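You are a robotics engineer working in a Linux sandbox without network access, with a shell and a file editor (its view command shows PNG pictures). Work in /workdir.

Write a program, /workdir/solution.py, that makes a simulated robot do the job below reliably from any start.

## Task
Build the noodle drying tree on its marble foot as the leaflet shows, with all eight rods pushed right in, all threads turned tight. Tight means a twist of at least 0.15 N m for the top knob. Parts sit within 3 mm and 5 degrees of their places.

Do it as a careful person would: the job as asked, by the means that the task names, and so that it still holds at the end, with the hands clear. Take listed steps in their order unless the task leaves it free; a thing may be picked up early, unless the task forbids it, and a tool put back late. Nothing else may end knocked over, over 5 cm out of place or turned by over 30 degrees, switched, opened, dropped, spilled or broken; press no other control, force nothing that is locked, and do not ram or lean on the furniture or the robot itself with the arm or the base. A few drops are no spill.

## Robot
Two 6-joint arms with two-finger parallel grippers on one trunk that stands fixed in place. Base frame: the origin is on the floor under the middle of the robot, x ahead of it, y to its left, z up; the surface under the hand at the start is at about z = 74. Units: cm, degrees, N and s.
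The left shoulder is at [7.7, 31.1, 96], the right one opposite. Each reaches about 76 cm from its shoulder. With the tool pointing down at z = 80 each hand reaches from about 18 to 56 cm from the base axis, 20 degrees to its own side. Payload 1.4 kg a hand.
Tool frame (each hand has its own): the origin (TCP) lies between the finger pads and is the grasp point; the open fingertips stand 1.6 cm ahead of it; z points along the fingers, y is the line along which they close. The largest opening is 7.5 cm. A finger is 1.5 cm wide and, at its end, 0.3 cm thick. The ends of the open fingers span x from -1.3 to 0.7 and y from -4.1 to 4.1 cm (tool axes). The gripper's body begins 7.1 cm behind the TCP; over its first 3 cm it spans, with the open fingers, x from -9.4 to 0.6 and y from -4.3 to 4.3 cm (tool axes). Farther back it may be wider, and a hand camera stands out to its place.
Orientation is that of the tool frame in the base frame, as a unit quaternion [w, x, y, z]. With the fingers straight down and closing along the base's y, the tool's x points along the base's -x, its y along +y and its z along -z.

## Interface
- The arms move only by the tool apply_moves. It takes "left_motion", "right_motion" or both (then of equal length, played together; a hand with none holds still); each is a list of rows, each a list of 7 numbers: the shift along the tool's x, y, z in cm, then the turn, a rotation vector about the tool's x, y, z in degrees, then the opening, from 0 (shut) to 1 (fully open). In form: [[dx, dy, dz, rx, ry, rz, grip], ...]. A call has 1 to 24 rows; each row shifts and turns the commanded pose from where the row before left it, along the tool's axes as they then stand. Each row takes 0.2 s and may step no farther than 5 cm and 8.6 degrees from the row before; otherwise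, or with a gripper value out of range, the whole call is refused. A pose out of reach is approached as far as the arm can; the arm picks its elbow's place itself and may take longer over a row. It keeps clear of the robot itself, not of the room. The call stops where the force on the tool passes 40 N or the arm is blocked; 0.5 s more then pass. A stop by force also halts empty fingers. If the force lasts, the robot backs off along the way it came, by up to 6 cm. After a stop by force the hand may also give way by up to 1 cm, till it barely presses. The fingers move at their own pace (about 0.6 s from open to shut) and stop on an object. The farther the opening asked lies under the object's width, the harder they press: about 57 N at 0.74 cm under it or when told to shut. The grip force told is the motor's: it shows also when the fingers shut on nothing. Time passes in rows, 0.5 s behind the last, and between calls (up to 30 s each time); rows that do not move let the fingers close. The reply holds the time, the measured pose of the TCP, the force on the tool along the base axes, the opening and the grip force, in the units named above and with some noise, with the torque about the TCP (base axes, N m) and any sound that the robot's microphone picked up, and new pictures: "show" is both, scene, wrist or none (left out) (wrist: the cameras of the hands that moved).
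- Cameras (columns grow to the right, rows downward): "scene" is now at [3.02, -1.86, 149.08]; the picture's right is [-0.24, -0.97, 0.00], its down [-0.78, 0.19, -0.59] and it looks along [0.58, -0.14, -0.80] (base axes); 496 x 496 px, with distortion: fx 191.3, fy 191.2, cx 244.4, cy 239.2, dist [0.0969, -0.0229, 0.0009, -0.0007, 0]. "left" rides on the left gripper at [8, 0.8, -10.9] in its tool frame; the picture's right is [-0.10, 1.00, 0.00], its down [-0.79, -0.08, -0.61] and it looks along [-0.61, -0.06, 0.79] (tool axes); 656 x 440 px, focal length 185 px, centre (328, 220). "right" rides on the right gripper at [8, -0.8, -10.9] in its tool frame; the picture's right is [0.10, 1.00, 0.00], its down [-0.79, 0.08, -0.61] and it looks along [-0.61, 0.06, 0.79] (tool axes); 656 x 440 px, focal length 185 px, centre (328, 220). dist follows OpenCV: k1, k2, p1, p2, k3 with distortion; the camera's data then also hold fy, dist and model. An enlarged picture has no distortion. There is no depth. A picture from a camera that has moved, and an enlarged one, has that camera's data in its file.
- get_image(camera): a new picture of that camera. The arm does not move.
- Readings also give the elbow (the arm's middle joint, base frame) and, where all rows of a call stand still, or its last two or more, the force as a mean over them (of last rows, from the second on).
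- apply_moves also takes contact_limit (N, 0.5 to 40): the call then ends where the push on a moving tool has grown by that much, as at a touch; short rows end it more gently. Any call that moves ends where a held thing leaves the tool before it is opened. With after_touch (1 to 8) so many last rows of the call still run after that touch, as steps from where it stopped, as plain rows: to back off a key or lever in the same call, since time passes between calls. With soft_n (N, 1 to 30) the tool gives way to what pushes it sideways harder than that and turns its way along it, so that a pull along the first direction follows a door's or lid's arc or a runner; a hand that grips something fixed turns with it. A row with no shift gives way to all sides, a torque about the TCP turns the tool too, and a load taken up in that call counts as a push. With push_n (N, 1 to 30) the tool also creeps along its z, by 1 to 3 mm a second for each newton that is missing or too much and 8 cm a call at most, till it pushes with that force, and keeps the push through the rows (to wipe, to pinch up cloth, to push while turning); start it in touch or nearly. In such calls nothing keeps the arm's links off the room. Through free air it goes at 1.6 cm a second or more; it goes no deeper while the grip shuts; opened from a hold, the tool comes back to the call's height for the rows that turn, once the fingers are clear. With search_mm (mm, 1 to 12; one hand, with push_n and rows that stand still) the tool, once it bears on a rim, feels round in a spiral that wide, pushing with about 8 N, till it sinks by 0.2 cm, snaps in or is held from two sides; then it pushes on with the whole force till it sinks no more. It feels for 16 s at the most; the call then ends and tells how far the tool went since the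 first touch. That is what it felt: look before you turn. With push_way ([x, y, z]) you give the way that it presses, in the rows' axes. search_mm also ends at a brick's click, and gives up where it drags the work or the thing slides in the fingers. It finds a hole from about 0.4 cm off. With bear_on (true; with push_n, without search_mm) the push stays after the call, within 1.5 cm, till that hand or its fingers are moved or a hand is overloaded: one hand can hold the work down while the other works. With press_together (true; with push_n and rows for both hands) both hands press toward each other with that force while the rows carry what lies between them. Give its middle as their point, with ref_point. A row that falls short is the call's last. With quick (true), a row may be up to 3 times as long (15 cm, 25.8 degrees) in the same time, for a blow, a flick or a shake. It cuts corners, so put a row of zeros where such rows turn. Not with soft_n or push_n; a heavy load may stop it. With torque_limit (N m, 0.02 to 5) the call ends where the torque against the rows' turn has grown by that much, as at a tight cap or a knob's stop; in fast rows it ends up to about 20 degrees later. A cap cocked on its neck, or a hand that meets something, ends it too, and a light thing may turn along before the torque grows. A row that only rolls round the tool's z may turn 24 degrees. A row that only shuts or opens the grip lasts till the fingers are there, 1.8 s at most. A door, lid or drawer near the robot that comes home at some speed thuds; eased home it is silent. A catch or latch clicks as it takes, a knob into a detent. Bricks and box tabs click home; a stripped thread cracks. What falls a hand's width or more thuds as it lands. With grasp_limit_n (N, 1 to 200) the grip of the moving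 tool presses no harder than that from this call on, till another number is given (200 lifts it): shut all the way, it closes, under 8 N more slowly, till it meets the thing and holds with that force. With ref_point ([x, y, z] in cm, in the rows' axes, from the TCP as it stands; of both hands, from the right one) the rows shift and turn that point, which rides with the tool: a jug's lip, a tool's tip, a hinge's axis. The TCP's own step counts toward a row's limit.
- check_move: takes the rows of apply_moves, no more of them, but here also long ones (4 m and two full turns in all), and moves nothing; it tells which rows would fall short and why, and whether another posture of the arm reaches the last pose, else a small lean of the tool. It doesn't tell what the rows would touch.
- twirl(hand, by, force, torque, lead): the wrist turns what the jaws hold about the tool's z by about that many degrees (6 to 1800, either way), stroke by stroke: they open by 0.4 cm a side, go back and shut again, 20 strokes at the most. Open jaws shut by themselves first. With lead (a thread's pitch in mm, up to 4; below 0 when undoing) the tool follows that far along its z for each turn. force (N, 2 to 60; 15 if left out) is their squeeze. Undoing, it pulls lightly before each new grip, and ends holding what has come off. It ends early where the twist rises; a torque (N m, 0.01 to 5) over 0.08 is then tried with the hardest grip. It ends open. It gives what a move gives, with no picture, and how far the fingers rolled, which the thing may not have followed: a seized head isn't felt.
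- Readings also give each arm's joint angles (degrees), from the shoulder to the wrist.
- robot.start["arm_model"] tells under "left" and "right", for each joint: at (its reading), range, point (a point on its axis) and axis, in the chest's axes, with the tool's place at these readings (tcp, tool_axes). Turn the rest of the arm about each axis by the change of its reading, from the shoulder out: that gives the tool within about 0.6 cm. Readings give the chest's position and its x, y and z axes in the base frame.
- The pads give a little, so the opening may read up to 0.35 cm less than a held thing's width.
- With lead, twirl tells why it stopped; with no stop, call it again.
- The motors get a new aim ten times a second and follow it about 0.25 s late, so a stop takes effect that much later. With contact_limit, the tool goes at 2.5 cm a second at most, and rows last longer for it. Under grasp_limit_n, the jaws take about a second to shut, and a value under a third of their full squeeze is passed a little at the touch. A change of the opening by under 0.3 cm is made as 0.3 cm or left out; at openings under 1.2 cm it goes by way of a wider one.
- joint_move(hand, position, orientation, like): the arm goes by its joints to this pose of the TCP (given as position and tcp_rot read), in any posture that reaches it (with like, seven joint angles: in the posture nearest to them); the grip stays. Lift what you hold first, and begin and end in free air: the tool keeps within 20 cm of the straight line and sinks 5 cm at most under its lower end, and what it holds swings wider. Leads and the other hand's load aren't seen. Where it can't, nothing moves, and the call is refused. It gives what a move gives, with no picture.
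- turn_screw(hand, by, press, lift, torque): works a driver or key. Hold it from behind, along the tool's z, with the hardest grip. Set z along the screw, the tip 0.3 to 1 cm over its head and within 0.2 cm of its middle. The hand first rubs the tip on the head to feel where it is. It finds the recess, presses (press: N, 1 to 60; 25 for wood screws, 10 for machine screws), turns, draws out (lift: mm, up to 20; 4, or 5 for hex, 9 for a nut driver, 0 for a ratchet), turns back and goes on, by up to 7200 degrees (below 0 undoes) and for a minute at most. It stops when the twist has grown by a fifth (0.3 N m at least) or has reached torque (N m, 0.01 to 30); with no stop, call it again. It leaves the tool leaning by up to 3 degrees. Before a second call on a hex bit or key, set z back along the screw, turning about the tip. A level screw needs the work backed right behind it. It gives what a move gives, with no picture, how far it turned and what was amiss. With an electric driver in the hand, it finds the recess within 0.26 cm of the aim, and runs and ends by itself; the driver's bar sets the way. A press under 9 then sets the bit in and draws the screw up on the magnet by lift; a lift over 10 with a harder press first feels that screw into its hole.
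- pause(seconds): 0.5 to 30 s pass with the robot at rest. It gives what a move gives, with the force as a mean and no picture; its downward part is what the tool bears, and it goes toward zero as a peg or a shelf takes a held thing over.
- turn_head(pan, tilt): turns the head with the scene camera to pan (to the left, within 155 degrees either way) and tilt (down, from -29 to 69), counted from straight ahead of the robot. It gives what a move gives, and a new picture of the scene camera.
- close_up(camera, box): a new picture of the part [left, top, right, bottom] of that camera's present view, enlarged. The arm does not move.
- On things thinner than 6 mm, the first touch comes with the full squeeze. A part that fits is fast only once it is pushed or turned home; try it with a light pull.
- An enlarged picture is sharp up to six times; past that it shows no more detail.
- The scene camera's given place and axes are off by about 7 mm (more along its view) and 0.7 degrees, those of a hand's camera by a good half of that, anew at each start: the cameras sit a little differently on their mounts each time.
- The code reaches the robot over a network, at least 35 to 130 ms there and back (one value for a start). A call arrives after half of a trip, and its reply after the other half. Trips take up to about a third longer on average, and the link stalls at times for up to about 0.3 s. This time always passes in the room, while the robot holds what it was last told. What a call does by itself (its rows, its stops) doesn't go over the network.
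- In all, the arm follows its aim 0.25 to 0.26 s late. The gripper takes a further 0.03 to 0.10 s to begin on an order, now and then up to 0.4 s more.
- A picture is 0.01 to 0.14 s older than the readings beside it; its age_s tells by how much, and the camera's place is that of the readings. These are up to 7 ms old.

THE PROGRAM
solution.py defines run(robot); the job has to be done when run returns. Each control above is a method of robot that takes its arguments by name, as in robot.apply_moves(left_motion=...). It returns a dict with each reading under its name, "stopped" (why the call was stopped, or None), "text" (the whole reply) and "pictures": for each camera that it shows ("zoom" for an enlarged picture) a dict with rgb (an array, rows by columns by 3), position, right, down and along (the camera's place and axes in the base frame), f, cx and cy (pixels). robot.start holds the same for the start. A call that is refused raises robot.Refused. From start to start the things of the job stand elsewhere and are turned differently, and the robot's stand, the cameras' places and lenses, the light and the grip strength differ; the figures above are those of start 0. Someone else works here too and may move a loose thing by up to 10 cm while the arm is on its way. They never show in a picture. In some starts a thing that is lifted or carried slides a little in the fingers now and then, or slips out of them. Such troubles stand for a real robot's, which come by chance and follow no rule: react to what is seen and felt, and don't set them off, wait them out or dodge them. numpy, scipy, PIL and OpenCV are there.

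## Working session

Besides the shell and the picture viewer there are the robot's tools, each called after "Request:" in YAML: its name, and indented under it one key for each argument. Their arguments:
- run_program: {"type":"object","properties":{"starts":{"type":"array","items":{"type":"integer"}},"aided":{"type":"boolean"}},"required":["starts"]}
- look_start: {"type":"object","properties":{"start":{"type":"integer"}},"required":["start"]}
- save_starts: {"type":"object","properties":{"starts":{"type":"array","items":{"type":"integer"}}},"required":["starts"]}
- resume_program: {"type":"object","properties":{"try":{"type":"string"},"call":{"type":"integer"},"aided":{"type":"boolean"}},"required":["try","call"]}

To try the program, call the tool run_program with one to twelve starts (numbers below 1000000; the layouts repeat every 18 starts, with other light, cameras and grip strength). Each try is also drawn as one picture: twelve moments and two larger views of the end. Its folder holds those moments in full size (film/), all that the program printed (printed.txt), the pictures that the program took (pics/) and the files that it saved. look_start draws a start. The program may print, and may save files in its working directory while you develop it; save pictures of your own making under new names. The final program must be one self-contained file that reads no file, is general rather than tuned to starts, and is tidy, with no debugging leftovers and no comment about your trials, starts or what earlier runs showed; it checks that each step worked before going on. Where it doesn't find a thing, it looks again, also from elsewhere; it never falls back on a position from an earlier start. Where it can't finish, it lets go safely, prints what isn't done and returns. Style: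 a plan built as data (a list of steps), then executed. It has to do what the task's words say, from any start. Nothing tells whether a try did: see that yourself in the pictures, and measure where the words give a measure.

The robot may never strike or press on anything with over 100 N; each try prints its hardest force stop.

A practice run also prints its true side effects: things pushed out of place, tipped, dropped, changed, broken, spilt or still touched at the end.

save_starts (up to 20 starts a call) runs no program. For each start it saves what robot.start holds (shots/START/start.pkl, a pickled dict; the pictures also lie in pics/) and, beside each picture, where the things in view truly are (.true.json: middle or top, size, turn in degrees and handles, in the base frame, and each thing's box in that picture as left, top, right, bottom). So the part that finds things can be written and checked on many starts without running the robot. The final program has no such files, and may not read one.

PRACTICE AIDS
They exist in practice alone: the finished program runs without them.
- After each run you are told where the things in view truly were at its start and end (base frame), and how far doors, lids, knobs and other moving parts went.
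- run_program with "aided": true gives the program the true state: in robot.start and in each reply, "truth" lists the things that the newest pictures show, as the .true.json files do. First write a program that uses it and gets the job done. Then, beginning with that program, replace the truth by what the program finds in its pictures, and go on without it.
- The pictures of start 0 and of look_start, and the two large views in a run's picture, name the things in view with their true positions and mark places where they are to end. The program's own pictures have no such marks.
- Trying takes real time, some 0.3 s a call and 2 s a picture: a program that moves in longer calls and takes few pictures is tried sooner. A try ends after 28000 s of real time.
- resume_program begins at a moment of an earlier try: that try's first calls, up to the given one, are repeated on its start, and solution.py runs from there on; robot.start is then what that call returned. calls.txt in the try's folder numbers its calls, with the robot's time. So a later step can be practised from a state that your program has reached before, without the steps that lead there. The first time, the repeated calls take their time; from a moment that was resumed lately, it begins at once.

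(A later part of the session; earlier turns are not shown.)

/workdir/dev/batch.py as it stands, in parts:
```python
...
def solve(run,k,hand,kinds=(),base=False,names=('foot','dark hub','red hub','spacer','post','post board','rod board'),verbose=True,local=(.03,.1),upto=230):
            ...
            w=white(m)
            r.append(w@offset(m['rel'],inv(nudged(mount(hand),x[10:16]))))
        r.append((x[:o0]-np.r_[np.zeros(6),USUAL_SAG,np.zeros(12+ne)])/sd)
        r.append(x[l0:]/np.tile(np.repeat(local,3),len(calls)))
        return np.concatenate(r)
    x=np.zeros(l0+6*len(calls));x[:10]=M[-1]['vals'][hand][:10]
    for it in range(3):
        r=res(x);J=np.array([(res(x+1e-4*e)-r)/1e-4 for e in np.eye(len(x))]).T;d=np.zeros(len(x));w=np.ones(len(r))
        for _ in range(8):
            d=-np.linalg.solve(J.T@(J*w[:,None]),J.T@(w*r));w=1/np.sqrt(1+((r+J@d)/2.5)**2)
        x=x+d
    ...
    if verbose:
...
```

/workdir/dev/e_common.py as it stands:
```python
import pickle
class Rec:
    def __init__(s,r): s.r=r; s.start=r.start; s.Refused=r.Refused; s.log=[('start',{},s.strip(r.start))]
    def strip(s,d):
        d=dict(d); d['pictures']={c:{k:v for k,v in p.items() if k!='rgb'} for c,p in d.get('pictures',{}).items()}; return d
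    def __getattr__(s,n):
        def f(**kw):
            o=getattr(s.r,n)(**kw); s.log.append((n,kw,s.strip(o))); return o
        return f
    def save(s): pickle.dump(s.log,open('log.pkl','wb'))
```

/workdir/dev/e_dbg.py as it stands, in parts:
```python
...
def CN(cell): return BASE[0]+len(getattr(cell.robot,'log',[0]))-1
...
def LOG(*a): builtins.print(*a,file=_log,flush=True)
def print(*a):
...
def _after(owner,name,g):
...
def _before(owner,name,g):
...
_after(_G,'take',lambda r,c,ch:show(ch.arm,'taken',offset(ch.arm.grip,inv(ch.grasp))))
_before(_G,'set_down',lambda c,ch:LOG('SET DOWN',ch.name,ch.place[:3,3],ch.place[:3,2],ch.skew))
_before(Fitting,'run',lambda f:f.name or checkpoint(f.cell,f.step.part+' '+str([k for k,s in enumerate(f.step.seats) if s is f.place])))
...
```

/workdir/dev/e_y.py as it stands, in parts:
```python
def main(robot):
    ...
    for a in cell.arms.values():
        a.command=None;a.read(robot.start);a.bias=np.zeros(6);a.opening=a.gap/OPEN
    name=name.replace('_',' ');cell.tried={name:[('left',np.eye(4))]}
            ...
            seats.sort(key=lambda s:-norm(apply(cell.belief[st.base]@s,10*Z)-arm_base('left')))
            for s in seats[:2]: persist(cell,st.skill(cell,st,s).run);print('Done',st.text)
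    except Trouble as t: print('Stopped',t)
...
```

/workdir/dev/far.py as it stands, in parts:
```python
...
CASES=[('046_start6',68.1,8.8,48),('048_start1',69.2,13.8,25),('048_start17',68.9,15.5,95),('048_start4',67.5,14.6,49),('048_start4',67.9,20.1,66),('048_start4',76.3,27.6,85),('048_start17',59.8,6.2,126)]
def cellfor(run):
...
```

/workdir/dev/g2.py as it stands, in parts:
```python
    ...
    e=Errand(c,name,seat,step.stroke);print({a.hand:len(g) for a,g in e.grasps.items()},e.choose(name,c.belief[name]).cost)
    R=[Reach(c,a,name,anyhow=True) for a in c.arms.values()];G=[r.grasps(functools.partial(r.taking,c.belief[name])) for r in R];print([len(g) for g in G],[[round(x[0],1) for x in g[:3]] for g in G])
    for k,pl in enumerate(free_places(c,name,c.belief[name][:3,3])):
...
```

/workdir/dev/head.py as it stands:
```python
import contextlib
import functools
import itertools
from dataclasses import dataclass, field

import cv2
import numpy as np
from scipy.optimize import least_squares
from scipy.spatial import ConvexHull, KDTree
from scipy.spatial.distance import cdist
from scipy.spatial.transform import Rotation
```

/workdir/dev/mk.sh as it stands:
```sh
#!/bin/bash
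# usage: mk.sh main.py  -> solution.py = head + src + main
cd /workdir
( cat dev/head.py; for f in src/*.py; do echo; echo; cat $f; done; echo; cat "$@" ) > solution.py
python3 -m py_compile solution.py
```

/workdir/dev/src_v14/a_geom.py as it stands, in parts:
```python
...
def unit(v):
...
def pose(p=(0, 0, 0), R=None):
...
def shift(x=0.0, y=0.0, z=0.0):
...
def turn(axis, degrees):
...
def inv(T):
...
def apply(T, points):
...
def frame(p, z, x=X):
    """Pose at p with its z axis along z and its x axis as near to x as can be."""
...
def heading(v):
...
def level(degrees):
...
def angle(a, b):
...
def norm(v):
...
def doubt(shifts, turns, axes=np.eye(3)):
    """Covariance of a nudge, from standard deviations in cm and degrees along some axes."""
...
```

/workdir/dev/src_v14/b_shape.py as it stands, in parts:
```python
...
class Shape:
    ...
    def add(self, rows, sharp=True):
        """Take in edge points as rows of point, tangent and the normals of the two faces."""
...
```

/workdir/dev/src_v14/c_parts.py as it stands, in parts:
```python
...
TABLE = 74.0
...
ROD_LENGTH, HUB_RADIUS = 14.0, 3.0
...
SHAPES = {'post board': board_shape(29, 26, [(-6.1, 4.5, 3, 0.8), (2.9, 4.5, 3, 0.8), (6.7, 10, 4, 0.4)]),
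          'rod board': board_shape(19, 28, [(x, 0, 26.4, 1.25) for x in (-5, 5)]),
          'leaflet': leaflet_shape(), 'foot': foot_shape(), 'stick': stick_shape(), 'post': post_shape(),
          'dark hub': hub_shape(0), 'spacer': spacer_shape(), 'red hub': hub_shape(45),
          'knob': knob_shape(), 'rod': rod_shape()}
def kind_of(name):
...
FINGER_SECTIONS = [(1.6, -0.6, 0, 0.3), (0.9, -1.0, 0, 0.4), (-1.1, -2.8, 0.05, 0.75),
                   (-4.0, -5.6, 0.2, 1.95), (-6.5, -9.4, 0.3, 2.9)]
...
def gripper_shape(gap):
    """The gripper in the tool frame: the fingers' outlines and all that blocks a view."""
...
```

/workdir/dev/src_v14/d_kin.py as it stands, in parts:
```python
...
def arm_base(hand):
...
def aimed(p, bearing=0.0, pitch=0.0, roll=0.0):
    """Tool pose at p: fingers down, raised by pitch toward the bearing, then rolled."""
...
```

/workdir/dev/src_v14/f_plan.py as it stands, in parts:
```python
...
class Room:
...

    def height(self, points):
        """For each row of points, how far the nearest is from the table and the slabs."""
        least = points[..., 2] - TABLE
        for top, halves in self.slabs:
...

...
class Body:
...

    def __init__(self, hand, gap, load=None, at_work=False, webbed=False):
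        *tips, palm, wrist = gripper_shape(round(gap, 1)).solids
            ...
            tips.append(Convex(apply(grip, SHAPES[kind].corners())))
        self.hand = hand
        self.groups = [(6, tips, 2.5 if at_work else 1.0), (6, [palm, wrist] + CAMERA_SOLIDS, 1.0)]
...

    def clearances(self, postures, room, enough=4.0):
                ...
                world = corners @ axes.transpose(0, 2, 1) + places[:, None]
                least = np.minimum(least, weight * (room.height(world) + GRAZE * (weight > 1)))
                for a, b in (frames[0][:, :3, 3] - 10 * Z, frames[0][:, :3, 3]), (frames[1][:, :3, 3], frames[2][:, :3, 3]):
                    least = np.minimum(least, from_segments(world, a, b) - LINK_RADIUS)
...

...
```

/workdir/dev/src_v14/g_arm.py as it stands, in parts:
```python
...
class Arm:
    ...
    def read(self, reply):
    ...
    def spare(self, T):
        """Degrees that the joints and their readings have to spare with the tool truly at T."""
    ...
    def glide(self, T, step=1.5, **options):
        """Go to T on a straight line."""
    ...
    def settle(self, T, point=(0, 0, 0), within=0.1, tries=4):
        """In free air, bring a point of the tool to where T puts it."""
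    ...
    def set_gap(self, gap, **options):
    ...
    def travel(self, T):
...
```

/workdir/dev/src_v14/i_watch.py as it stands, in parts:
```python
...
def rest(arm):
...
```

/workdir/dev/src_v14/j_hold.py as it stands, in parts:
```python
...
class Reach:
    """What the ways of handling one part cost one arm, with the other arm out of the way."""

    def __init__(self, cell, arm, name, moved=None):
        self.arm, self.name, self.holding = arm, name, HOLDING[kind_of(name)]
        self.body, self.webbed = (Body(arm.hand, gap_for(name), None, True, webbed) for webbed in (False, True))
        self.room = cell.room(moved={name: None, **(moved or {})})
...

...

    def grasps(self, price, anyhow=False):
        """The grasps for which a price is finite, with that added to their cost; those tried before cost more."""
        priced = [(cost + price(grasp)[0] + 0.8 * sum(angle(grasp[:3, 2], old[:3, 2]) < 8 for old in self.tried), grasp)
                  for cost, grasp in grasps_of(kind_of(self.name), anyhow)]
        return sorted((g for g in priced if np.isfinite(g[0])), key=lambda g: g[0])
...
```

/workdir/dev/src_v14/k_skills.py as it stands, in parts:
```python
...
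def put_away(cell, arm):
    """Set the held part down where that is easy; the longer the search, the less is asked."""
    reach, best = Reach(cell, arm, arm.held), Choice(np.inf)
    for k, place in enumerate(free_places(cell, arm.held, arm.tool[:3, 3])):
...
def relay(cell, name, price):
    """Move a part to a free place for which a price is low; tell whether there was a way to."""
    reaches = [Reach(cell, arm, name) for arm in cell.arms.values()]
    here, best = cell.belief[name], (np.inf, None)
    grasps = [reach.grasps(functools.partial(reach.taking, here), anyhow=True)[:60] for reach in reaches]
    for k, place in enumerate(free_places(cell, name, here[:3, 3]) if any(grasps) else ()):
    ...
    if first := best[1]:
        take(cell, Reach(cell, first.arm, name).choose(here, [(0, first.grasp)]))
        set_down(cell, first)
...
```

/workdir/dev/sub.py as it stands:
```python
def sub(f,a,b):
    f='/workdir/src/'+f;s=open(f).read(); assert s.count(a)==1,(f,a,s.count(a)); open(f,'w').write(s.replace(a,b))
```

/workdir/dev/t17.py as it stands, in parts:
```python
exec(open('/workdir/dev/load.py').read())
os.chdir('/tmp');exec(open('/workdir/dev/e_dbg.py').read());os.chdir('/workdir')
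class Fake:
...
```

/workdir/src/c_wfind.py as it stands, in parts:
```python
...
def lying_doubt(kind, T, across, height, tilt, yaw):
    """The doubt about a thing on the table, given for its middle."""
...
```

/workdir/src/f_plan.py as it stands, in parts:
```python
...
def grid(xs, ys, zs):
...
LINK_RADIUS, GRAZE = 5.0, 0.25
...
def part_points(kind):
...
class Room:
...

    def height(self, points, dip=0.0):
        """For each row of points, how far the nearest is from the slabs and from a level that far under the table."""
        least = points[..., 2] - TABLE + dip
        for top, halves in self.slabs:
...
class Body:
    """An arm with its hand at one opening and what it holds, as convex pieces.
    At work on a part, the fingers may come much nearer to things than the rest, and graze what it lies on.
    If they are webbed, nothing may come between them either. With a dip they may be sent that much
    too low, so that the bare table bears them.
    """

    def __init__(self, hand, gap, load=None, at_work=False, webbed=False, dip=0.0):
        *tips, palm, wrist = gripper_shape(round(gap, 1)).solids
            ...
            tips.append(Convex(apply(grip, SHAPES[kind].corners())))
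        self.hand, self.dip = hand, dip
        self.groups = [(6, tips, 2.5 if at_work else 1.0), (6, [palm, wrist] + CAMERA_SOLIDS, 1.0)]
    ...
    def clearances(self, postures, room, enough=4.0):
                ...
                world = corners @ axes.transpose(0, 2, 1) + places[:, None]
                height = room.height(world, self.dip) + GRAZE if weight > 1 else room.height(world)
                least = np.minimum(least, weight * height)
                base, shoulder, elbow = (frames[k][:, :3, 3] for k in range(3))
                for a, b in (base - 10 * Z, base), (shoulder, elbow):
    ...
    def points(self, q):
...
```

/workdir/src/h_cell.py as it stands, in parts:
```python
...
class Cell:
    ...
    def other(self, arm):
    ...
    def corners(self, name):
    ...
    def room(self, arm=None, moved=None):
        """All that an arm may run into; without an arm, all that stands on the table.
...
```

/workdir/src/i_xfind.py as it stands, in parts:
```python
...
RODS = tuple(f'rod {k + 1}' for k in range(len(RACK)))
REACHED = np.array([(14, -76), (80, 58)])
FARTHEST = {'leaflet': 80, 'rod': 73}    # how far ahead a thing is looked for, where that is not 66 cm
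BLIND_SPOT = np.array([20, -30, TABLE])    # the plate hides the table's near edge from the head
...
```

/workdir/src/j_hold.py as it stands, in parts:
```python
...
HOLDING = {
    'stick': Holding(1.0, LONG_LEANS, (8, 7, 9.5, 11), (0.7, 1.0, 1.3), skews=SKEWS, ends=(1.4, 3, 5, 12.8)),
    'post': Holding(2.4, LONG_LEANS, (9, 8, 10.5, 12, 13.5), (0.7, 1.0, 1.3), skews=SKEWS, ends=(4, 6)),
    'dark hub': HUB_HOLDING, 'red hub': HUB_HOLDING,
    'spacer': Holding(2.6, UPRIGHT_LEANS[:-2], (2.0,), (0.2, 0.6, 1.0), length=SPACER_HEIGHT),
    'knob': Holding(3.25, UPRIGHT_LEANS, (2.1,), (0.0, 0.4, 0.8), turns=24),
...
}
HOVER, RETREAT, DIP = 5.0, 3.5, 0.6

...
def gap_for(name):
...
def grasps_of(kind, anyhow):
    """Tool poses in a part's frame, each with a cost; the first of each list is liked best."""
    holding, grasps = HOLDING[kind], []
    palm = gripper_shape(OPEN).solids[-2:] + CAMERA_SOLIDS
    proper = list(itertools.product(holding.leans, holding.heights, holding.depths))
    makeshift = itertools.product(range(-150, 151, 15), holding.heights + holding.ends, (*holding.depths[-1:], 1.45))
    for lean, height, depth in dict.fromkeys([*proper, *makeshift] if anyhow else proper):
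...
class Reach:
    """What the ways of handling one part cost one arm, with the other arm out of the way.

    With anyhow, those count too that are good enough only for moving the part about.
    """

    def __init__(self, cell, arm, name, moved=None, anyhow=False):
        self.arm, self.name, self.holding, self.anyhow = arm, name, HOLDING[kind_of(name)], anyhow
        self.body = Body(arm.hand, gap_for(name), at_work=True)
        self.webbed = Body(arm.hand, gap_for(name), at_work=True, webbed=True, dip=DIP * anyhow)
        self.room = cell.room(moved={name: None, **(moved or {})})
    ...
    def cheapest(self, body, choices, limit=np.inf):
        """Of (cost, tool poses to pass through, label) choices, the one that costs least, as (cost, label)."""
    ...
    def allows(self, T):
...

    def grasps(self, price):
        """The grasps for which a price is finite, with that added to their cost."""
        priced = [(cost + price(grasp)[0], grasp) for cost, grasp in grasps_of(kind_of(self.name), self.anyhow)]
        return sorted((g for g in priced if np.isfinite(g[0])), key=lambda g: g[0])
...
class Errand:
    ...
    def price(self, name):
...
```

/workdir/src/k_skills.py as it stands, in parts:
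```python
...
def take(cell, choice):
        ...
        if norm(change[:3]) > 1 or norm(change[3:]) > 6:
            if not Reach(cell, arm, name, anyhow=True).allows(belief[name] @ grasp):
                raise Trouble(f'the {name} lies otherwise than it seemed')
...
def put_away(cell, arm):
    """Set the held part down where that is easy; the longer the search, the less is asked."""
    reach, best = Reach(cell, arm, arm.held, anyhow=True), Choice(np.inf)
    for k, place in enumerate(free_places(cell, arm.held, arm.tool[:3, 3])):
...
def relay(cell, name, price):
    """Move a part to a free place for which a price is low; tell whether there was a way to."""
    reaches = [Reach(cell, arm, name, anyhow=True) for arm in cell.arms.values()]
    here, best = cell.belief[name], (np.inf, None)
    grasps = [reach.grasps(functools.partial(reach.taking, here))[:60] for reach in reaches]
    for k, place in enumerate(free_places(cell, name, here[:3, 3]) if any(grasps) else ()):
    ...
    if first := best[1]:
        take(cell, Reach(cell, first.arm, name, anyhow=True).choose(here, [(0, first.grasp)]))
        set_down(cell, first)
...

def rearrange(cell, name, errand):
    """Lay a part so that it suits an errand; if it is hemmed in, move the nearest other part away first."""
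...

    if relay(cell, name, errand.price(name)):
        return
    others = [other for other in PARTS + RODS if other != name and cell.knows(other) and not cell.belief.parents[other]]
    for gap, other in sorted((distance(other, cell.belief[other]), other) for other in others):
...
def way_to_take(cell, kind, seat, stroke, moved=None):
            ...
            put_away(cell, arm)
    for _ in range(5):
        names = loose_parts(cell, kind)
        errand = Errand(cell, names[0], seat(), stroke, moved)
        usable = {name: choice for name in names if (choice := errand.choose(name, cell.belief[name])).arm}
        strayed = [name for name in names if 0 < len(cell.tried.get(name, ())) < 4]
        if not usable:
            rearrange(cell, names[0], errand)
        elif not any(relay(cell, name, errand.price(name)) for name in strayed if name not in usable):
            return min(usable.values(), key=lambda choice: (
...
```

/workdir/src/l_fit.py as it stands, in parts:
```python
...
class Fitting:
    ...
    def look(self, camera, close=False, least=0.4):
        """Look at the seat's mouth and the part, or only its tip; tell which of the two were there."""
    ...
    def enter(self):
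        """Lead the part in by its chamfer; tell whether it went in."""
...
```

```bash
cd /workdir; cp dev/src_v14/f_plan.py /tmp/f_old.py; python3 - <<'E'
exec(open('/workdir/dev/sub.py').read())
sub('f_plan.py','''    def height(self, points, dip=0.0):
        """For each row of points, how far the nearest is from the slabs and from a level that far under the table."""
        least = points[..., 2] - TABLE + dip''','''    def height(self, points):
        """For each row of points, how far the nearest is from the table and the slabs."""
        least = points[..., 2] - TABLE''')
sub('f_plan.py','''    If they are webbed, nothing may come between them either. With a dip they may be sent that much
    too low, so that the bare table bears them.
''','''    If they are webbed, nothing may come between them either.
''')
sub('f_plan.py','webbed=False, dip=0.0):','webbed=False):')
sub('f_plan.py','self.hand, self.dip = hand, dip','self.hand = hand')
sub('f_plan.py','''                height = room.height(world, self.dip) + GRAZE if weight > 1 else room.height(world)
                least = np.minimum(least, weight * height)
''','''                least = np.minimum(least, weight * (room.height(world) + GRAZE * (weight > 1)))
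''')
sub('j_hold.py','HOVER, RETREAT, DIP = 5.0, 3.5, 0.6','HOVER, RETREAT, RAKING = 5.0, 3.5, 5.0')
sub('j_hold.py','''    """Tool poses in a part's frame, each with a cost; the first of each list is liked best."""
''','''    """Tool poses in a part's frame, each with a cost; the first of each list is liked best.

    With anyhow, those are given too that are good enough only for moving the part about.
    """
''')
sub('j_hold.py','''    """What the ways of handling one part cost one arm, with the other arm out of the way.

    With anyhow, those count too that are good enough only for moving the part about.
    """

    def __init__(self, cell, arm, name, moved=None, anyhow=False):
        self.arm, self.name, self.holding, self.anyhow = arm, name, HOLDING[kind_of(name)], anyhow
''','''    """What the ways of handling one part cost one arm, with the other arm out of the way."""

    def __init__(self, cell, arm, name, moved=None):
        self.arm, self.name, self.holding = arm, name, HOLDING[kind_of(name)]
''')
sub('j_hold.py',', webbed=True, dip=DIP * anyhow)',', webbed=True)')
sub('j_hold.py','def grasps(self, price):','def grasps(self, price, anyhow=False):')
sub('j_hold.py','kind_of(self.name), self.anyhow)]','kind_of(self.name), anyhow)]')
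sub('j_hold.py','''    def grasps(self, price, anyhow''','''    def raking(self, place):
        """The best tool pose and way for drawing a far rod nearer with the shut fingers set down behind it."""
        inward = (arm_base(self.arm.hand) - apply(place, SHAPES['rod'].middle)) * (1, 1, 0)
        way = unit(np.cross(place[:3, 2], Z))
        way *= np.sign(way @ inward)
        path = np.vstack([apply(place, part_points('rod')) + k * way for k in range(1, int(RAKING) + 2)])
        if norm(inward) < 50 or angle(way, inward) > 65 or KDTree(self.room.points).query(path)[0].min() < 1.2:
            return np.inf, None
        choices = []
        for aside, lean, roll in itertools.product((0, -0.5, 0.5), range(25, 66, 5), (90, -90)):
            behind = 0.8 + 0.5 / np.tan(np.radians(41 - lean / 2))
            tips = apply(place, (ROD_LENGTH / 2 + aside) * Z) - behind * way - 0.3 * Z
            T = aimed(tips, heading(-way), lean, roll) @ shift(x=0.2, z=-FINGER_SECTIONS[0][0])
            poses = [shift(z=HOVER) @ T, shift(z=0.3) @ T, pose(RAKING * way + 0.3 * Z) @ T]
            choices.append((lean / 40 + abs(aside) + angle(way, inward) / 40, poses, (self.arm, T, way)))
        return self.cheapest(Body(self.arm.hand, 0, at_work=True), choices)

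    def grasps(self, price, anyhow''')
sub('k_skills.py','''            if not Reach(cell, arm, name, anyhow=True).allows(''','''            if not Reach(cell, arm, name).allows(''')
sub('k_skills.py','Reach(cell, arm, arm.held, anyhow=True)','Reach(cell, arm, arm.held)')
sub('k_skills.py','[Reach(cell, arm, name, anyhow=True) for','[Reach(cell, arm, name) for')
sub('k_skills.py','functools.partial(reach.taking, here))[:60]','functools.partial(reach.taking, here), anyhow=True)[:60]')
sub('k_skills.py','Reach(cell, first.arm, name, anyhow=True)','Reach(cell, first.arm, name)')
sub('k_skills.py','''def rearrange(cell, name, errand):''','''def rake(cell, name):
    """Draw a rod that lies too far out to be gripped nearer; tell whether there was a way to."""
    belief, place = cell.belief, cell.belief[name]
    best = min((Reach(cell, arm, name).raking(place) for arm in cell.arms.values()), key=lambda b: b[0])[1]
    if best:
        arm, T, way = best
        cell.tried.setdefault(name, []).append((arm.hand, inv(place) @ T))
        rest(cell.other(arm))
        arm.set_gap(0)
        arm.travel(shift(z=HOVER) @ T)
        cell.look(arm.camera, name)
        T = pose(apply(belief[name], SHAPES['rod'].middle) - apply(place, SHAPES['rod'].middle)) @ T
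        arm.settle(shift(z=1.5) @ T, within=0.25)
        arm.glide(T, step=0.5)
        arm.glide(pose(RAKING * way) @ T, step=0.4)
        cell.enter(name, pose(0.75 * RAKING * way) @ belief[name], lying_doubt('rod', place, 1.0, 0.1, 1, 8))
        cell.unsure.add(name)
        arm.glide(shift(z=HOVER) @ arm.tool)
        arm.set_gap(gap_for(name))
    return bool(best)


def lay_anew(cell, name, errand):
    """Move a part so that it suits an errand, or comes nearer to that; tell whether there was a way to."""
    return relay(cell, name, errand.price(name)) or kind_of(name) == 'rod' and rake(cell, name)


def rearrange(cell, name, errand):''')
sub('k_skills.py','''    if relay(cell, name, errand.price(name)):
        return
''','''    if lay_anew(cell, name, errand):
        return
''')
sub('k_skills.py','elif not any(relay(cell, name, errand.price(name)) for name','elif not any(lay_anew(cell, name, errand) for name')
sub('k_skills.py','for _ in range(5):\n        names','for _ in range(8):\n        names')
sub('k_skills.py','len(cell.tried.get(name, ())) < 4]','len(cell.tried.get(name, ())) < 6]')
E
cat >> dev/e_dbg.py <<'E'
_after(_G,'rake',lambda r,c,n:LOG(f'RAKE c{CN(c)}',n,r,apply(c.belief[n],7*Z)))
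E
python3 - <<'E'
s=open('/workdir/dev/e_dbg.py').read()
l="_after(_G,'rake',lambda r,c,n:LOG(f'RAKE c{CN(c)}',n,r,apply(c.belief[n],7*Z)))\n"
s=s.replace(l,'').replace("_before(_G,'set_down'",l+"_before(_G,'set_down'")
open('/workdir/dev/e_dbg.py','w').write(s)
E
sed -i 's/Reach(c,a,name,anyhow=True)/Reach(c,a,name)/; s/functools.partial(r.taking,c.belief\[name\]))/functools.partial(r.taking,c.belief[name]),anyhow=True)/' dev/g2.py
head -20 dev/sur.py
cat > dev/far2.py <<'E'
exec(open('/workdir/dev/far.py').read().rsplit("if __name__",1)[0])
extra=[('048_start17',x,y,h) for x,y in((71,15),(73,15),(75,15),(77,25),(70,0),(73,0),(72,-20),(76,-30)) for h in (90,50,130)]
for run,x,y,h in CASES+extra:
    c=cellfor(run);name=[n for n in RODS if not c.belief.parents.get(n)][0]
    T=frame(np.array([x,y,74.5])-7*level(h),level(h),Z);c.enter(name,T,doubt(.1,.3))
    R=[Reach(c,a,name) for a in c.arms.values()];G=[r.grasps(functools.partial(r.taking,T),True) for r in R]
    K=[r.raking(T) for r in R]
    print(run,x,y,h,'foot',c.belief['foot'][:2,3].round(),[len(g) for g in G],[(round(k[0],1),round(angle(k[1][1][:3,2],-Z)),round(k[1][0].spare(k[1][1]))) if k[1] else None for k in K],flush=True)
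E
dev/mk.sh dev/e_common.py dev/e_dbg.py dev/e_y.py; OMP_NUM_THREADS=1 python3 dev/far2.py
```

```text
"""offline: the survey of a run, with the present src"""
import sys,os,glob,pickle,json
import numpy as np
from PIL import Image
src=open('/workdir/dev/head.py').read()+''.join(open(f).read() for f in sorted(glob.glob('/workdir/src/*.py')))
exec(compile(src,'sol','exec'))
np.set_printoptions(precision=2,suppress=True,linewidth=200)
GAIN=np.ones(3)
def rd(f): return np.clip(np.array(Image.open(f).convert('RGB'))*GAIN,0,255).astype(np.uint8)
def load_survey(run_dir):
    log=pickle.load(open(run_dir+'/log.pkl','rb'));start=log[0][2]
    for c,p in start['pictures'].items(): p['rgb']=rd(f'{run_dir}/pics/000_{c}.png')
    class R: pass
    R.start=start;cell=Cell(R);views=[]
    files=sorted(glob.glob(run_dir+'/pics/*_zoom.png'),key=lambda f:int(os.path.basename(f).split('_')[0]))
    for n,k,d in log[1:]:
        if n=='close_up' and k['camera']=='scene':
            views.append(View(dict(d['pictures']['zoom'],rgb=rd(files.pop(0))),cell.belief['scene camera'],'scene camera',cell.gains['scene camera']))
        elif views: break
        elif 'left_position' in d:
046_start6 68.1 8.8 48 foot [47. -0.] [0, 0] [(np.float64(3.8), 35, 7), None]
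048_start1 69.2 13.8 25 foot [ 45. -11.] [0, 0] [None, None]
048_start17 68.9 15.5 95 foot [ 45. -10.] [0, 0] [(np.float64(2.7), 40, 15), None]
048_start4 67.5 14.6 49 foot [45.  6.] [0, 0] [(np.float64(3.5), 55, 14), None]
048_start4 67.9 20.1 66 foot [45.  6.] [0, 0] [(np.float64(2.3), 35, 17), None]
048_start4 76.3 27.6 85 foot [45.  6.] [0, 0] [(np.float64(4.4), 55, 4), None]
048_start17 59.8 6.2 126 foot [ 45. -10.] [10, 0] [None, None]
048_start17 71 15 90 foot [ 45. -10.] [0, 0] [(np.float64(2.8), 45, 13), None]
048_start17 71 15 50 foot [ 45. -10.] [0, 0] [(np.float64(4.0), 55, 10), None]
048_start17 71 15 130 foot [ 45. -10.] [0, 0] [None, None]
048_start17 73 15 90 foot [ 45. -10.] [0, 0] [(np.float64(3.3), 55, 13), None]
048_start17 73 15 50 foot [ 45. -10.] [0, 0] [(np.float64(4.1), 55, 10), None]
048_start17 73 15 130 foot [ 45. -10.] [0, 0] [None, None]
048_start17 75 15 90 foot [ 45. -10.] [0, 0] [(np.float64(4.5), 55, 5), None]
048_start17 75 15 50 foot [ 45. -10.] [0, 0] [(np.float64(5.2), 55, 3), None]
048_start17 75 15 130 foot [ 45. -10.] [0, 0] [None, None]
048_start17 77 25 90 foot [ 45. -10.] [0, 0] [None, None]
048_start17 77 25 50 foot [ 45. -10.] [0, 0] [None, None]
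048_start17 77 25 130 foot [ 45. -10.] [0, 0] [None, None]
048_start17 70 0 90 foot [ 45. -10.] [0, 0] [None, None]
048_start17 70 0 50 foot [ 45. -10.] [0, 0] [None, None]
048_start17 70 0 130 foot [ 45. -10.] [0, 0] [None, None]
048_start17 73 0 90 foot [ 45. -10.] [0, 0] [None, None]
048_start17 73 0 50 foot [ 45. -10.] [0, 0] [None, None]
048_start17 73 0 130 foot [ 45. -10.] [0, 0] [None, None]
048_start17 72 -20 90 foot [ 45. -10.] [0, 0] [None, None]
048_start17 72 -20 50 foot [ 45. -10.] [0, 0] [None, None]
048_start17 72 -20 130 foot [ 45. -10.] [0, 0] [None, None]
048_start17 76 -30 90 foot [ 45. -10.] [0, 0] [None, None]
048_start17 76 -30 50 foot [ 45. -10.] [0, 0] [None, None]
048_start17 76 -30 130 foot [ 45. -10.] [0, 0] [None, None]
```

```bash
cd /workdir; python3 - <<'E'
exec(open('/workdir/dev/sub.py').read())
s=open('/workdir/src/j_hold.py').read()
a=s.index('    def raking(');b=s.index('    def grasps(self')
new='''    def raking(self, place):
        """The best tool pose and way for drawing a far rod nearer with the shut fingers set down behind it."""
        middle, way = apply(place, SHAPES['rod'].middle), unit(np.cross(place[:3, 2], Z))
        inward = (arm_base(self.arm.hand) - middle) * (1, 1, 0)
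        way *= np.sign(way @ inward)
        path = np.vstack([apply(place, part_points('rod')) + k * way for k in range(1, int(RAKING) + 2)])
        if norm(inward) < 50 or angle(way, inward) > 70 or KDTree(self.room.points).query(path)[0].min() < 1.2:
            return np.inf, None
        choices = []
        for lean, tilt, roll in itertools.product(range(15, 56, 10), range(-45, 46, 15), (90, -90)):
            behind = 0.8 + 0.5 / np.tan(np.radians(41 - lean / 2))
            T = frame(middle - behind * way, Z, -way) @ turn(Y, -lean) @ turn(X, tilt) @ aimed(0 * Z, roll=roll)
            T = T @ shift(x=0.2, z=-FINGER_SECTIONS[0][0])
            T = shift(z=TABLE - 0.1 - apply(T, gripper_shape(0).corners())[:, 2].min()) @ T
            poses = [shift(z=HOVER) @ T, shift(z=0.4) @ T, pose(RAKING * way + 0.4 * Z) @ T]
            choices.append(((lean + abs(tilt) + angle(way, inward)) / 40, poses, (self.arm, T, way)))
        return self.cheapest(Body(self.arm.hand, 0, at_work=True), choices)

'''
open('/workdir/src/j_hold.py','w').write(s[:a]+new+s[b:])
E
sed -i 's/round(angle(k\[1\]\[1\]\[:3,2\],-Z)),/round(angle(k[1][1][:3,2],-Z)),round(np.degrees(np.arcsin(k[1][1][:3,2]@T[:3,2]))),/; s/round(k\[0\],1)/round(float(k[0]),1)/' dev/far2.py
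OMP_NUM_THREADS=1 python3 dev/far2.py
```

```text
046_start6 68.1 8.8 48 foot [47. -0.] [0, 0] [(3.3, 47, 15, 14), None]
048_start1 69.2 13.8 25 foot [ 45. -11.] [0, 0] [(4.2, 52, 30, 17), None]
048_start17 68.9 15.5 95 foot [ 45. -10.] [0, 0] [(2.8, 45, 0, 15), None]
048_start4 67.5 14.6 49 foot [45.  6.] [0, 0] [(3.3, 55, 0, 14), None]
048_start4 67.9 20.1 66 foot [45.  6.] [0, 0] [(2.3, 35, 0, 17), None]
048_start4 76.3 27.6 85 foot [45.  6.] [0, 0] [(4.1, 56, 15, 6), None]
048_start17 59.8 6.2 126 foot [ 45. -10.] [10, 0] [None, None]
048_start17 71 15 90 foot [ 45. -10.] [0, 0] [(2.8, 45, 0, 13), None]
048_start17 71 15 50 foot [ 45. -10.] [0, 0] [(3.7, 56, 15, 14), None]
048_start17 71 15 130 foot [ 45. -10.] [0, 0] [(4.4, 50, -45, 13), None]
048_start17 73 15 90 foot [ 45. -10.] [0, 0] [(3.1, 55, 0, 13), None]
048_start17 73 15 50 foot [ 45. -10.] [0, 0] [(3.9, 47, 15, 10), None]
048_start17 73 15 130 foot [ 45. -10.] [0, 0] [(5.4, 50, -45, 6), None]
048_start17 75 15 90 foot [ 45. -10.] [0, 0] [(4.3, 55, 0, 5), None]
048_start17 75 15 50 foot [ 45. -10.] [0, 0] [(5.1, 55, 0, 3), None]
048_start17 75 15 130 foot [ 45. -10.] [0, 0] [(6.7, 55, -45, 4), None]
048_start17 77 25 90 foot [ 45. -10.] [0, 0] [None, None]
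048_start17 77 25 50 foot [ 45. -10.] [0, 0] [(6.4, 60, 30, 3), None]
048_start17 77 25 130 foot [ 45. -10.] [0, 0] [None, None]
048_start17 70 0 90 foot [ 45. -10.] [0, 0] [None, None]
048_start17 70 0 50 foot [ 45. -10.] [0, 0] [(5.7, 56, 15, 2), None]
048_start17 70 0 130 foot [ 45. -10.] [0, 0] [None, None]
048_start17 73 0 90 foot [ 45. -10.] [0, 0] [None, None]
048_start17 73 0 50 foot [ 45. -10.] [0, 0] [None, None]
048_start17 73 0 130 foot [ 45. -10.] [0, 0] [None, None]
048_start17 72 -20 90 foot [ 45. -10.] [0, 0] [None, None]
048_start17 72 -20 50 foot [ 45. -10.] [0, 0] [None, None]
048_start17 72 -20 130 foot [ 45. -10.] [0, 0] [None, None]
048_start17 76 -30 90 foot [ 45. -10.] [0, 0] [None, None]
048_start17 76 -30 50 foot [ 45. -10.] [0, 0] [None, None]
048_start17 76 -30 130 foot [ 45. -10.] [0, 0] [None, None]
```

```bash
cd /workdir; python3 - <<'E'
exec(open('/workdir/dev/sub.py').read())
sub('j_hold.py','''            T = T @ shift(x=0.2, z=-FINGER_SECTIONS[0][0])
            T = shift(z=TABLE - 0.1 - apply(T, gripper_shape(0).corners())[:, 2].min()) @ T
''','''            T = T @ pose(-SHUT_TIPS.mean(axis=0))
            T = shift(z=TABLE - 0.1 - apply(T, SHUT_TIPS)[:, 2].min()) @ T
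''')
sub('j_hold.py','HOVER, RETREAT, RAKING = 5.0, 3.5, 5.0\n','HOVER, RETREAT, RAKING = 5.0, 3.5, 5.0\nSHUT_TIPS = grid((-0.75, 0.5), (-0.3, 0.3), [1.6])\n')
sub('i_xfind.py',"'rod': 73}","'rod': 75}")
E
OMP_NUM_THREADS=1 python3 dev/far2.py | head -8; dev/mk.sh dev/e_common.py dev/e_dbg.py dev/e_y.py; cat dev/which.txt; ls runs | tail -5; cat dev/dr.sh
```

```text
046_start6 68.1 8.8 48 foot [47. -0.] [0, 0] [(3.4, 47, 15, 14), None]
048_start1 69.2 13.8 25 foot [ 45. -11.] [0, 0] [(4.3, 52, 30, 17), None]
048_start17 68.9 15.5 95 foot [ 45. -10.] [0, 0] [(2.8, 45, 0, 15), None]
048_start4 67.5 14.6 49 foot [45.  6.] [0, 0] [(3.3, 55, 0, 14), None]
048_start4 67.9 20.1 66 foot [45.  6.] [0, 0] [(2.3, 35, 0, 17), None]
048_start4 76.3 27.6 85 foot [45.  6.] [0, 0] [(4.2, 56, 15, 6), None]
048_start17 59.8 6.2 126 foot [ 45. -10.] [10, 0] [None, None]
048_start17 71 15 90 foot [ 45. -10.] [0, 0] [(2.8, 45, 0, 13), None]
048_start17 623 rod_2 6 7
046_start6 627 rod_4 6 7
048_start1 621 rod_7 6 7
048_start4 704 rod_3 6 7
048_start4
048_start8
048_start9
049_start17
050_start17
#!/bin/bash
# usage: dr.sh run [n]  -> the log since the n-th last drop, without the fits
awk -v n=${2:-1} '/^DROPPED/{s[++c]=NR} {l[NR]=$0} END{for(i=s[c-n+1];i<=NR;i++)print l[i]}' /workdir/runs/$1/dbg.txt | grep -v "push [0-9]\|Not done\|foot sup\|board sup\|checkpoint" | cut -c1-170Traceback (most recent call last):
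  File "/workdir/dev/far2.py", line 8, in <module>
    print(run,x,y,h,'foot',c.belief['foot'][:2,3].round(),[len(g) for g in G],[(round(float(k[0]),1),round(angle(k[1][1][:3,2],-Z)),round(np.degrees(np.arcsin(k[1][1][:3,2]@T[:3,2]))),round(k[1][0].spare(k[1][1]))) if k[1] else None for k in K],flush=True)
    ~~~~~^^^^^^^^^^^^^^^^^^^^^^^^^^^^^^^^^^^^^^^^^^^^^^^^^^^^^^^^^^^^^^^^^^^^^^^^^^^^^^^^^^^^^^^^^^^^^^^^^^^^^^^^^^^^^^^^^^^^^^^^^^^^^^^^^^^^^^^^^^^^^^^^^^^^^^^^^^^^^^^^^^^^^^^^^^^^^^^^^^^^^^^^^^^^^^^^^^^^^^^^^^^^^^^^^^^^^^^^^^^^^^^^^^^^^^^^^^^^^^^^^^^^^^^
BrokenPipeError: [Errno 32] Broken pipe
Exception ignored on flushing sys.stdout:
BrokenPipeError: [Errno 32] Broken pipe
```

Request:
resume_program:
  try: "048_start17"
  call: 623
  aided: false

```text
start 17: the program ran to its end; ended at 1190 s after 109 calls; force stops 0; side effects: none; picture: runs/051_start17/film.png
truly, at the start (base frame, cm): marble foot middle [45.3, -10.0, 75.6], turned -98.0 degrees; noodle post middle [48.7, -39.6, 76.2], turned -94.0 degrees; dark hub middle [34.5, -29.4, 76.3], turned 13.0 degrees; hub spacer middle [33.2, -49.7, 76.7], turned 65.0 degrees; red hub middle [24.7, -41.2, 76.1], turned -101.0 degrees; drying rod middle [26.0, 14.6, 76.3], turned 0.0 degrees; drying rod middle [29.4, 14.6, 76.3], turned 0.0 degrees; drying rod middle [32.8, 14.6, 76.3], turned 0.0 degrees; drying rod middle [36.2, 14.6, 76.3], turned 0.0 degrees; drying rod middle [39.6, 14.6, 76.3], turned 0.0 degrees; drying rod middle [43.0, 14.6, 76.3], turned 0.0 degrees; drying rod middle [46.4, 14.6, 76.3], turned 0.0 degrees; drying rod middle [49.8, 14.6, 76.3], turned 0.0 degrees; lifting stick middle [43.1, -38.9, 76.3], turned -139.0 degrees; top knob middle [43.5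, -51.0, 76.7], turned 154.0 degrees; rod board middle [37.9, 14.6, 75.1], turned -90.0 degrees
truly, at the end (base frame, cm): marble foot middle [45.3, -10.0, 75.6], turned -98.0 degrees; noodle post middle [45.3, -10.0, 87.3], turned -98.0 degrees; dark hub middle [45.3, -10.0, 91.3], turned -8.0 degrees; hub spacer middle [45.3, -10.0, 94.3], turned -8.0 degrees; red hub middle [45.3, -10.0, 97.3], turned 127.0 degrees; drying rod middle [25.9, 14.6, 76.3], turned 0.0 degrees; drying rod middle [29.3, 14.6, 76.3], turned 0.0 degrees; drying rod middle [32.7, 14.6, 76.3], turned 0.0 degrees; drying rod middle [36.1, 14.6, 76.3], turned 0.0 degrees; drying rod middle [39.5, 14.6, 76.3], turned 0.0 degrees; drying rod middle [44.3, -17.7, 91.1], turned -7.0 degrees; drying rod middle [53.1, -11.1, 91.0], turned 78.0 degrees; drying rod middle [49.6, 14.6, 76.3], turned 0.0 degrees; lifting stick middle [39.7, -14.3, 82.0], turned 172.0 degrees; top knob middle [45.3, -10.0, 100.3], turned 42.0 degrees; post board middle [38.8, -40.9, 74.9], turned -85.0 degrees
Done push four rods into the dark hub
Done push four rods into the dark hub
```

Request:
resume_program:
  try: "048_start1"
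  call: 621
  aided: false

```text
start 1: the program ran to its end; ended at 949 s after 16 calls; force stops 0; side effects: none; picture: runs/052_start1/film.png
truly, at the start (base frame, cm): marble foot middle [45.5, -11.1, 75.6], turned -122.0 degrees; noodle post middle [49.0, -39.7, 76.2], turned -97.0 degrees; dark hub middle [28.6, -29.0, 76.3], turned 10.0 degrees; hub spacer middle [36.4, -30.9, 76.7], turned -139.0 degrees; red hub middle [34.1, -50.5, 76.3], turned -39.0 degrees; drying rod middle [27.8, 14.9, 76.3], turned -6.0 degrees; drying rod middle [31.2, 14.5, 76.3], turned -6.0 degrees; drying rod middle [34.5, 14.1, 76.3], turned -6.0 degrees; drying rod middle [37.9, 13.7, 76.3], turned -6.0 degrees; drying rod middle [41.3, 13.4, 76.3], turned -6.0 degrees; drying rod middle [44.7, 13.0, 76.3], turned -6.0 degrees; drying rod middle [48.0, 12.6, 76.3], turned -6.0 degrees; drying rod middle [51.4, 12.3, 76.3], turned -6.0 degrees; lifting stick middle [43.5, -38.5, 76.3], turned -148.0 degrees; top knob middle [40.5, -64.3, 75.6], turned 138.0 degrees; rod board middle [39.6, 13.6, 75.1], turned -96.0 degrees
truly, at the end (base frame, cm): marble foot middle [45.5, -11.1, 75.6], turned -122.0 degrees; noodle post middle [45.5, -11.1, 87.3], turned 58.0 degrees; dark hub middle [45.5, -11.1, 91.3], turned -32.0 degrees; hub spacer middle [45.5, -11.2, 94.3], turned -32.0 degrees; red hub middle [45.5, -11.2, 97.3], turned 13.0 degrees; drying rod middle [43.4, 18.0, 76.3], turned 0.0 degrees; drying rod middle [69.2, 13.8, 74.5], turned 115.0 degrees; drying rod middle [34.5, 14.1, 76.3], turned -7.0 degrees; drying rod middle [37.9, 13.7, 76.3], turned -7.0 degrees; drying rod middle [40.4, 13.2, 76.3], turned 165.0 degrees;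 drying rod middle [44.7, 13.0, 76.3], turned -7.0 degrees; drying rod middle [48.0, 12.6, 76.3], turned -7.0 degrees; drying rod middle [51.4, 12.3, 76.3], turned 174.0 degrees; lifting stick middle [38.6, -12.7, 82.0], turned -32.0 degrees; top knob middle [45.5, -11.1, 100.3], turned -94.0 degrees; post board middle [38.9, -40.0, 74.9], turned -90.0 degrees
CRASH
```

```bash
cd /workdir; grep -v "push [0-9]\|foot sup\|board sup" runs/051_start17/dbg.txt | cut -c1-170 | head -70; echo; cat runs/052_start1/dbg.txt | cut -c1-170 | tail -40
```

```text
 search1 c638 scene rod 2 mark 0.95 [68.48 15.52 74.68] tilt 90
  fit2 c638 scene rod 2 sup 0.84 n 168 d [ 0.   -0.    0.    0.06  0.01  0.1 ]
 search3 c640 left  rod 2 mark 0.76 [68.75 15.45 74.14] tilt 91
  fit4 c640 left  rod 2 sup 0.80 n 168 d [ 0.   -0.   -0.    0.02  0.    0.03]
== checkpoint rod [0] call 640
  fit5 c643 left  rod 2 sup 0.95 n 164 d [ 0.44  0.2  -0.41 -1.88 -0.24 -3.06]
RAKE c649 rod 2 True [64.99 14.92 74.36]
 search6 c652 left  rod 2 mark 0.96 [65.85 14.93 74.23] tilt 90
  fit7 c652 left  rod 2 sup 0.94 n 183 d [ 0.01 -0.   -0.01 -0.04 -0.   -0.02]
TAKE c652 cpu47 rod 2 left cost 4.90 [1.45 0.   1.2 ] skew 0 lean -90
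  fit8 c655 left  rod 2 sup 0.98 n 139 d [-0.1  -0.23 -0.19 -0.4   0.04 -0.39]
  fit9 c657 left  rod 2 sup 0.97 n 134 d [0.01 0.08 0.01 0.18 0.01 0.18]
c660 t1062 cpu48 taken left p [64.13 20.67 80.59] F [-0.9 -0.5 -1. ] gap 0.82 [-0.    0.    0.04 -0.13 -0.07  0.  ]
SET DOWN rod 2 [35.5   2.06 74.5 ] [-0.5  -0.87 -0.  ] 0
 search12 c669 right rod 2 mark 0.97 [32.56 -3.88 74.39] tilt 91
  fit13 c669 right rod 2 sup 0.96 n 182 d [ 0.    0.01 -0.01  0.11 -0.06 -0.02]
TAKE c669 cpu58 rod 2 right cost 3.11 [-1.21  0.    7.18] skew 0 lean 105
  fit14 c671 right rod 2 sup 0.96 n 180 d [-0.04  0.04  0.04 -0.02  0.    0.08]
  fit15 c673 right rod 2 sup 0.95 n 180 d [-0.02 -0.03  0.02 -0.1   0.06  0.01]
c676 t1099 cpu59 taken right p [32.09 -4.35 80.82] F [-0.7  0.7 -1. ] gap 0.85 [-0.01 -0.    0.01  0.07  0.08 -0.03]
  fit16 c679 right dark hub sup 0.83 n 38 d [-0.08 -0.    0.01  0.13  0.08 -0.52]
  fit17 c679 right rod 2 sup 0.91 n 115 d [ 0.06  0.14 -0.06 -0.02 -0.49 -0.71]
  fit18 c683 left  dark hub sup 0.83 n 137 d [ 0.04  0.02 -0.02  0.11  0.17  0.15]
  fit19 c683 left  rod 2 sup 0.88 n 159 d [-0.07 -0.07  0.07  0.11  0.56  1.14]
  fit20 c687 right dark hub sup 0.87 n 101 d [-0.04 -0.11  0.07  0.11  0.18  0.22]
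  fit21 c687 right rod 2 sup 0.89 n 42 d [ 0.01  0.02 -0.02 -0.   -0.05 -0.02]
  fit22 c688 left  dark hub sup 0.81 n 219 d [-0.04  0.    0.01  0.01  0.08 -0.22]
  fit23 c688 left  rod 2 sup 0.84 n 92 d [-0.03 -0.06 -0.   -0.01 -0.03  0.14]
c688 t1119 cpu63 lined right p [ 55.74 -12.57  91.68] F [ 0.4 -0.8 -0.5] gap 0.85 [ 0.08 -0.13  2.68 -0.21  0.06  0.07] doubt [0.02 0.03 0.01 0.35 0.17 0.25]
  fit24 c699 right dark hub sup 0.86 n 151 d [-0.01 -0.07  0.04 -0.05  0.16  0.7 ]
  fit25 c699 right rod 2 sup 0.94 n 119 d [ 0.22  0.05  0.05  0.41  2.83 -0.22]
  fit26 c700 left  dark hub sup 0.82 n 168 d [-0.03 -0.01  0.   -0.05 -0.11 -0.07]
  fit27 c700 left  rod 2 sup 0.90 n 130 d [-0.02 -0.07  0.01  0.04  0.11  0.03]
c700 t1132 cpu64 CHECK rod 2 right p [ 52.36 -14.96  93.5 ] F [-1.4  0.4 -0.9] gap 2.65 [-0.01  0.06  0.08  2.45  1.07 -0.  ] doubt [0.04 0.04 0.02]
>> Done push four rods into the dark hub
== checkpoint rod [3] call 700
TAKE c700 cpu67 rod 3 left cost 1.46 [-1.21  0.    7.18] skew 0 lean 105
  fit28 c703 left  rod 3 sup 0.88 n 180 d [-0.05 -0.14  0.06  0.57 -0.03  0.5 ]
  fit29 c705 left  rod 3 sup 0.87 n 180 d [-0.07 -0.1  -0.03  0.07  0.05 -0.13]
c708 t1148 cpu68 taken left p [42.63 15.29 82.12] F [-0.9 -0.1 -0.8] gap 0.88 [-0.16  0.   -0.03 -0.11 -0.18  0.03]
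  fit30 c710 left  dark hub sup 0.88 n 19 d [ 0.13  0.3   0.04 -0.24  0.13 -0.34]
  fit31 c710 left  rod 3 sup 0.89 n 118 d [ 0.14 -0.16 -0.15 -0.55  0.13 -0.6 ]
  fit32 c713 right dark hub sup 0.75 n 281 d [-0.11 -0.06 -0.13  0.06 -0.14  0.29]
  fit33 c713 right rod 3 sup 0.86 n 102 d [-0.06  0.08  0.05  0.8  -0.17  0.9 ]
  fit34 c718 left  dark hub sup 0.88 n 119 d [-0.13 -0.13  0.14  0.25  0.21  0.65]
  fit35 c718 left  rod 3 sup 0.93 n 39 d [ 0.02 -0.01 -0.02 -0.06  0.   -0.02]
  fit36 c719 right dark hub sup 0.83 n 274 d [ 0.04 -0.02  0.03  0.09  0.   -0.08]
  fit37 c719 right rod 3 sup 0.88 n 56 d [ 0.02 -0.02  0.02 -0.07 -0.01 -0.09]
c719 t1165 cpu72 lined left p [ 42.97 -19.9   91.74] F [-0.1 -0.1  0.1] gap 0.88 [ 0.06 -0.15  2.49 -0.03 -0.37 -0.02] doubt [0.02 0.02 0.02 0.22 0.35 0.2 ]
  fit38 c728 left  dark hub sup 0.87 n 156 d [-0.09 -0.07  0.07  0.13 -0.09  0.25]
  fit39 c728 left  rod 3 sup 0.95 n 118 d [ 0.07  0.06  0.06  1.62 -0.24 -0.72]
  fit40 c729 right dark hub sup 0.76 n 244 d [ 0.05  0.07 -0.02 -0.11  0.12 -0.17]
  fit41 c729 right rod 3 sup 0.89 n 150 d [-0.04 -0.14 -0.    0.59 -0.05  0.57]
c729 t1176 cpu73 CHECK rod 3 left p [ 40.72 -16.6   93.86] F [ 0.9 -2.2  0.1] gap 2.58 [0.01 0.05 0.1  1.73 0.95 0.01] doubt [0.03 0.05 0.03]
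>> Done push four rods into the dark hub

  fit2 c636 scene rod 7 sup 0.93 n 187 d [ 0.    0.    0.   -0.05  0.11 -0.02]
Traceback (most recent call last):
  File "solution.py", line 2958, in run
    try: main(robot)
         ~~~~^^^^^^^
  File "solution.py", line 2973, in main
    cell.forget(name);look_again(cell,name)
                      ~~~~~~~~~~^^^^^^^^^^^
  File "solution.py", line 1876, in look_again
    if spot(cell, scene_from_above(cell), name) and inspect(cell, name):
                                                    ~~~~~~~^^^^^^^^^^^^
  File "solution.py", line 1857, in inspect
    if scan(cell, name, middle, 0.8 * radius + 3, sight, [guess]):
       ~~~~^^^^^^^^^^^^^^^^^^^^^^^^^^^^^^^^^^^^^^^^^^^^^^^^^^^^^^
  File "solution.py", line 1844, in scan
    if watch(cell, arm, np.vstack([points, [middle] * 4]), along(sight), skip=[name], stay=0):
       ~~~~~^^^^^^^^^^^^^^^^^^^^^^^^^^^^^^^^^^^^^^^^^^^^^^^^^^^^^^^^^^^^^^^^^^^^^^^^^^^^^^^^^
  File "solution.py", line 1713, in watch
    arm.travel(best[2])
    ~~~~~~~~~~^^^^^^^^^
  File "solution.py", line 1487, in travel
    self.move(*self.way_to(T), step=4.5, degrees=8.5)
    ~~~~~~~~~^^^^^^^^^^^^^^^^^^^^^^^^^^^^^^^^^^^^^^^^
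  File "solution.py", line 1442, in move
    return self.drive(self.commands(poses, load, point), **options)
           ~~~~~~~~~~^^^^^^^^^^^^^^^^^^^^^^^^^^^^^^^^^^^^^^^^^^^^^^
  File "solution.py", line 1416, in drive
    reply = self.cell.call('apply_moves', **{self.hand + '_motion': rows[k:k + 24]}, **options)
  File "solution.py", line 2901, in _logged
    r=_call(self,control,**kw);self.last=r if 'time' in r else getattr(self,'last',None)
  File "solution.py", line 1517, in call
    reply = getattr(self.robot, control)(**arguments)
  File "solution.py", line 2863, in f
    o=getattr(s.r,n)(**kw); s.log.append((n,kw,s.strip(o))); return o
Refused: 1.0013333333333334 is not a number from 0 to 1
```

```bash
cd /workdir; sed -i 's#a.opening=a.gap/OPEN#a.opening=min(1,a.gap/OPEN)#' dev/e_y.py; sed -i 's/for s in seats\[:2\]/for s in seats[:1]/' dev/e_y.py; dev/mk.sh dev/e_common.py dev/e_dbg.py dev/e_y.py
```

```text
(no output)
```

Request:
resume_program:
  try: "048_start1"
  call: 621
  aided: false

```text
start 1: the program ran to its end; ended at 1085 s after 78 calls; force stops 0; side effects: none; picture: runs/053_start1/film.png
truly, at the start (base frame, cm): marble foot middle [45.5, -11.1, 75.6], turned -122.0 degrees; noodle post middle [49.0, -39.7, 76.2], turned -97.0 degrees; dark hub middle [28.6, -29.0, 76.3], turned 10.0 degrees; hub spacer middle [36.4, -30.9, 76.7], turned -139.0 degrees; red hub middle [34.1, -50.5, 76.3], turned -39.0 degrees; drying rod middle [27.8, 14.9, 76.3], turned -6.0 degrees; drying rod middle [31.2, 14.5, 76.3], turned -6.0 degrees; drying rod middle [34.5, 14.1, 76.3], turned -6.0 degrees; drying rod middle [37.9, 13.7, 76.3], turned -6.0 degrees; drying rod middle [41.3, 13.4, 76.3], turned -6.0 degrees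; drying rod middle [44.7, 13.0, 76.3], turned -6.0 degrees; drying rod middle [48.0, 12.6, 76.3], turned -6.0 degrees; drying rod middle [51.4, 12.3, 76.3], turned -6.0 degrees; lifting stick middle [43.5, -38.5, 76.3], turned -148.0 degrees; top knob middle [40.5, -64.3, 75.6], turned 138.0 degrees; rod board middle [39.6, 13.6, 75.1], turned -96.0 degrees
truly, at the end (base frame, cm): marble foot middle [45.5, -11.1, 75.6], turned -122.0 degrees; noodle post middle [45.5, -11.1, 87.3], turned 58.0 degrees; dark hub middle [45.5, -11.1, 91.3], turned -32.0 degrees; hub spacer middle [45.5, -11.2, 94.3], turned -32.0 degrees; red hub middle [45.5, -11.2, 97.3], turned 13.0 degrees; drying rod middle [43.4, 18.0, 76.3], turned 0.0 degrees; drying rod middle [52.2, -15.2, 91.0], turned 65.0 degrees; drying rod middle [34.5, 14.1, 76.3], turned -7.0 degrees; drying rod middle [37.9, 13.7, 76.3], turned -7.0 degrees; drying rod middle [40.4, 13.2, 76.3], turned 165.0 degrees; drying rod middle [44.7, 13.0, 76.3], turned -7.0 degrees; drying rod middle [48.0, 12.6, 76.3], turned -7.0 degrees; drying rod middle [51.4, 12.3, 76.3], turned 174.0 degrees; lifting stick middle [38.6, -12.7, 82.0], turned -32.0 degrees; top knob middle [45.5, -11.2, 100.3], turned -94.0 degrees; post board middle [38.9, -40.0, 74.9], turned -90.0 degrees
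Done push four rods into the dark hub
```

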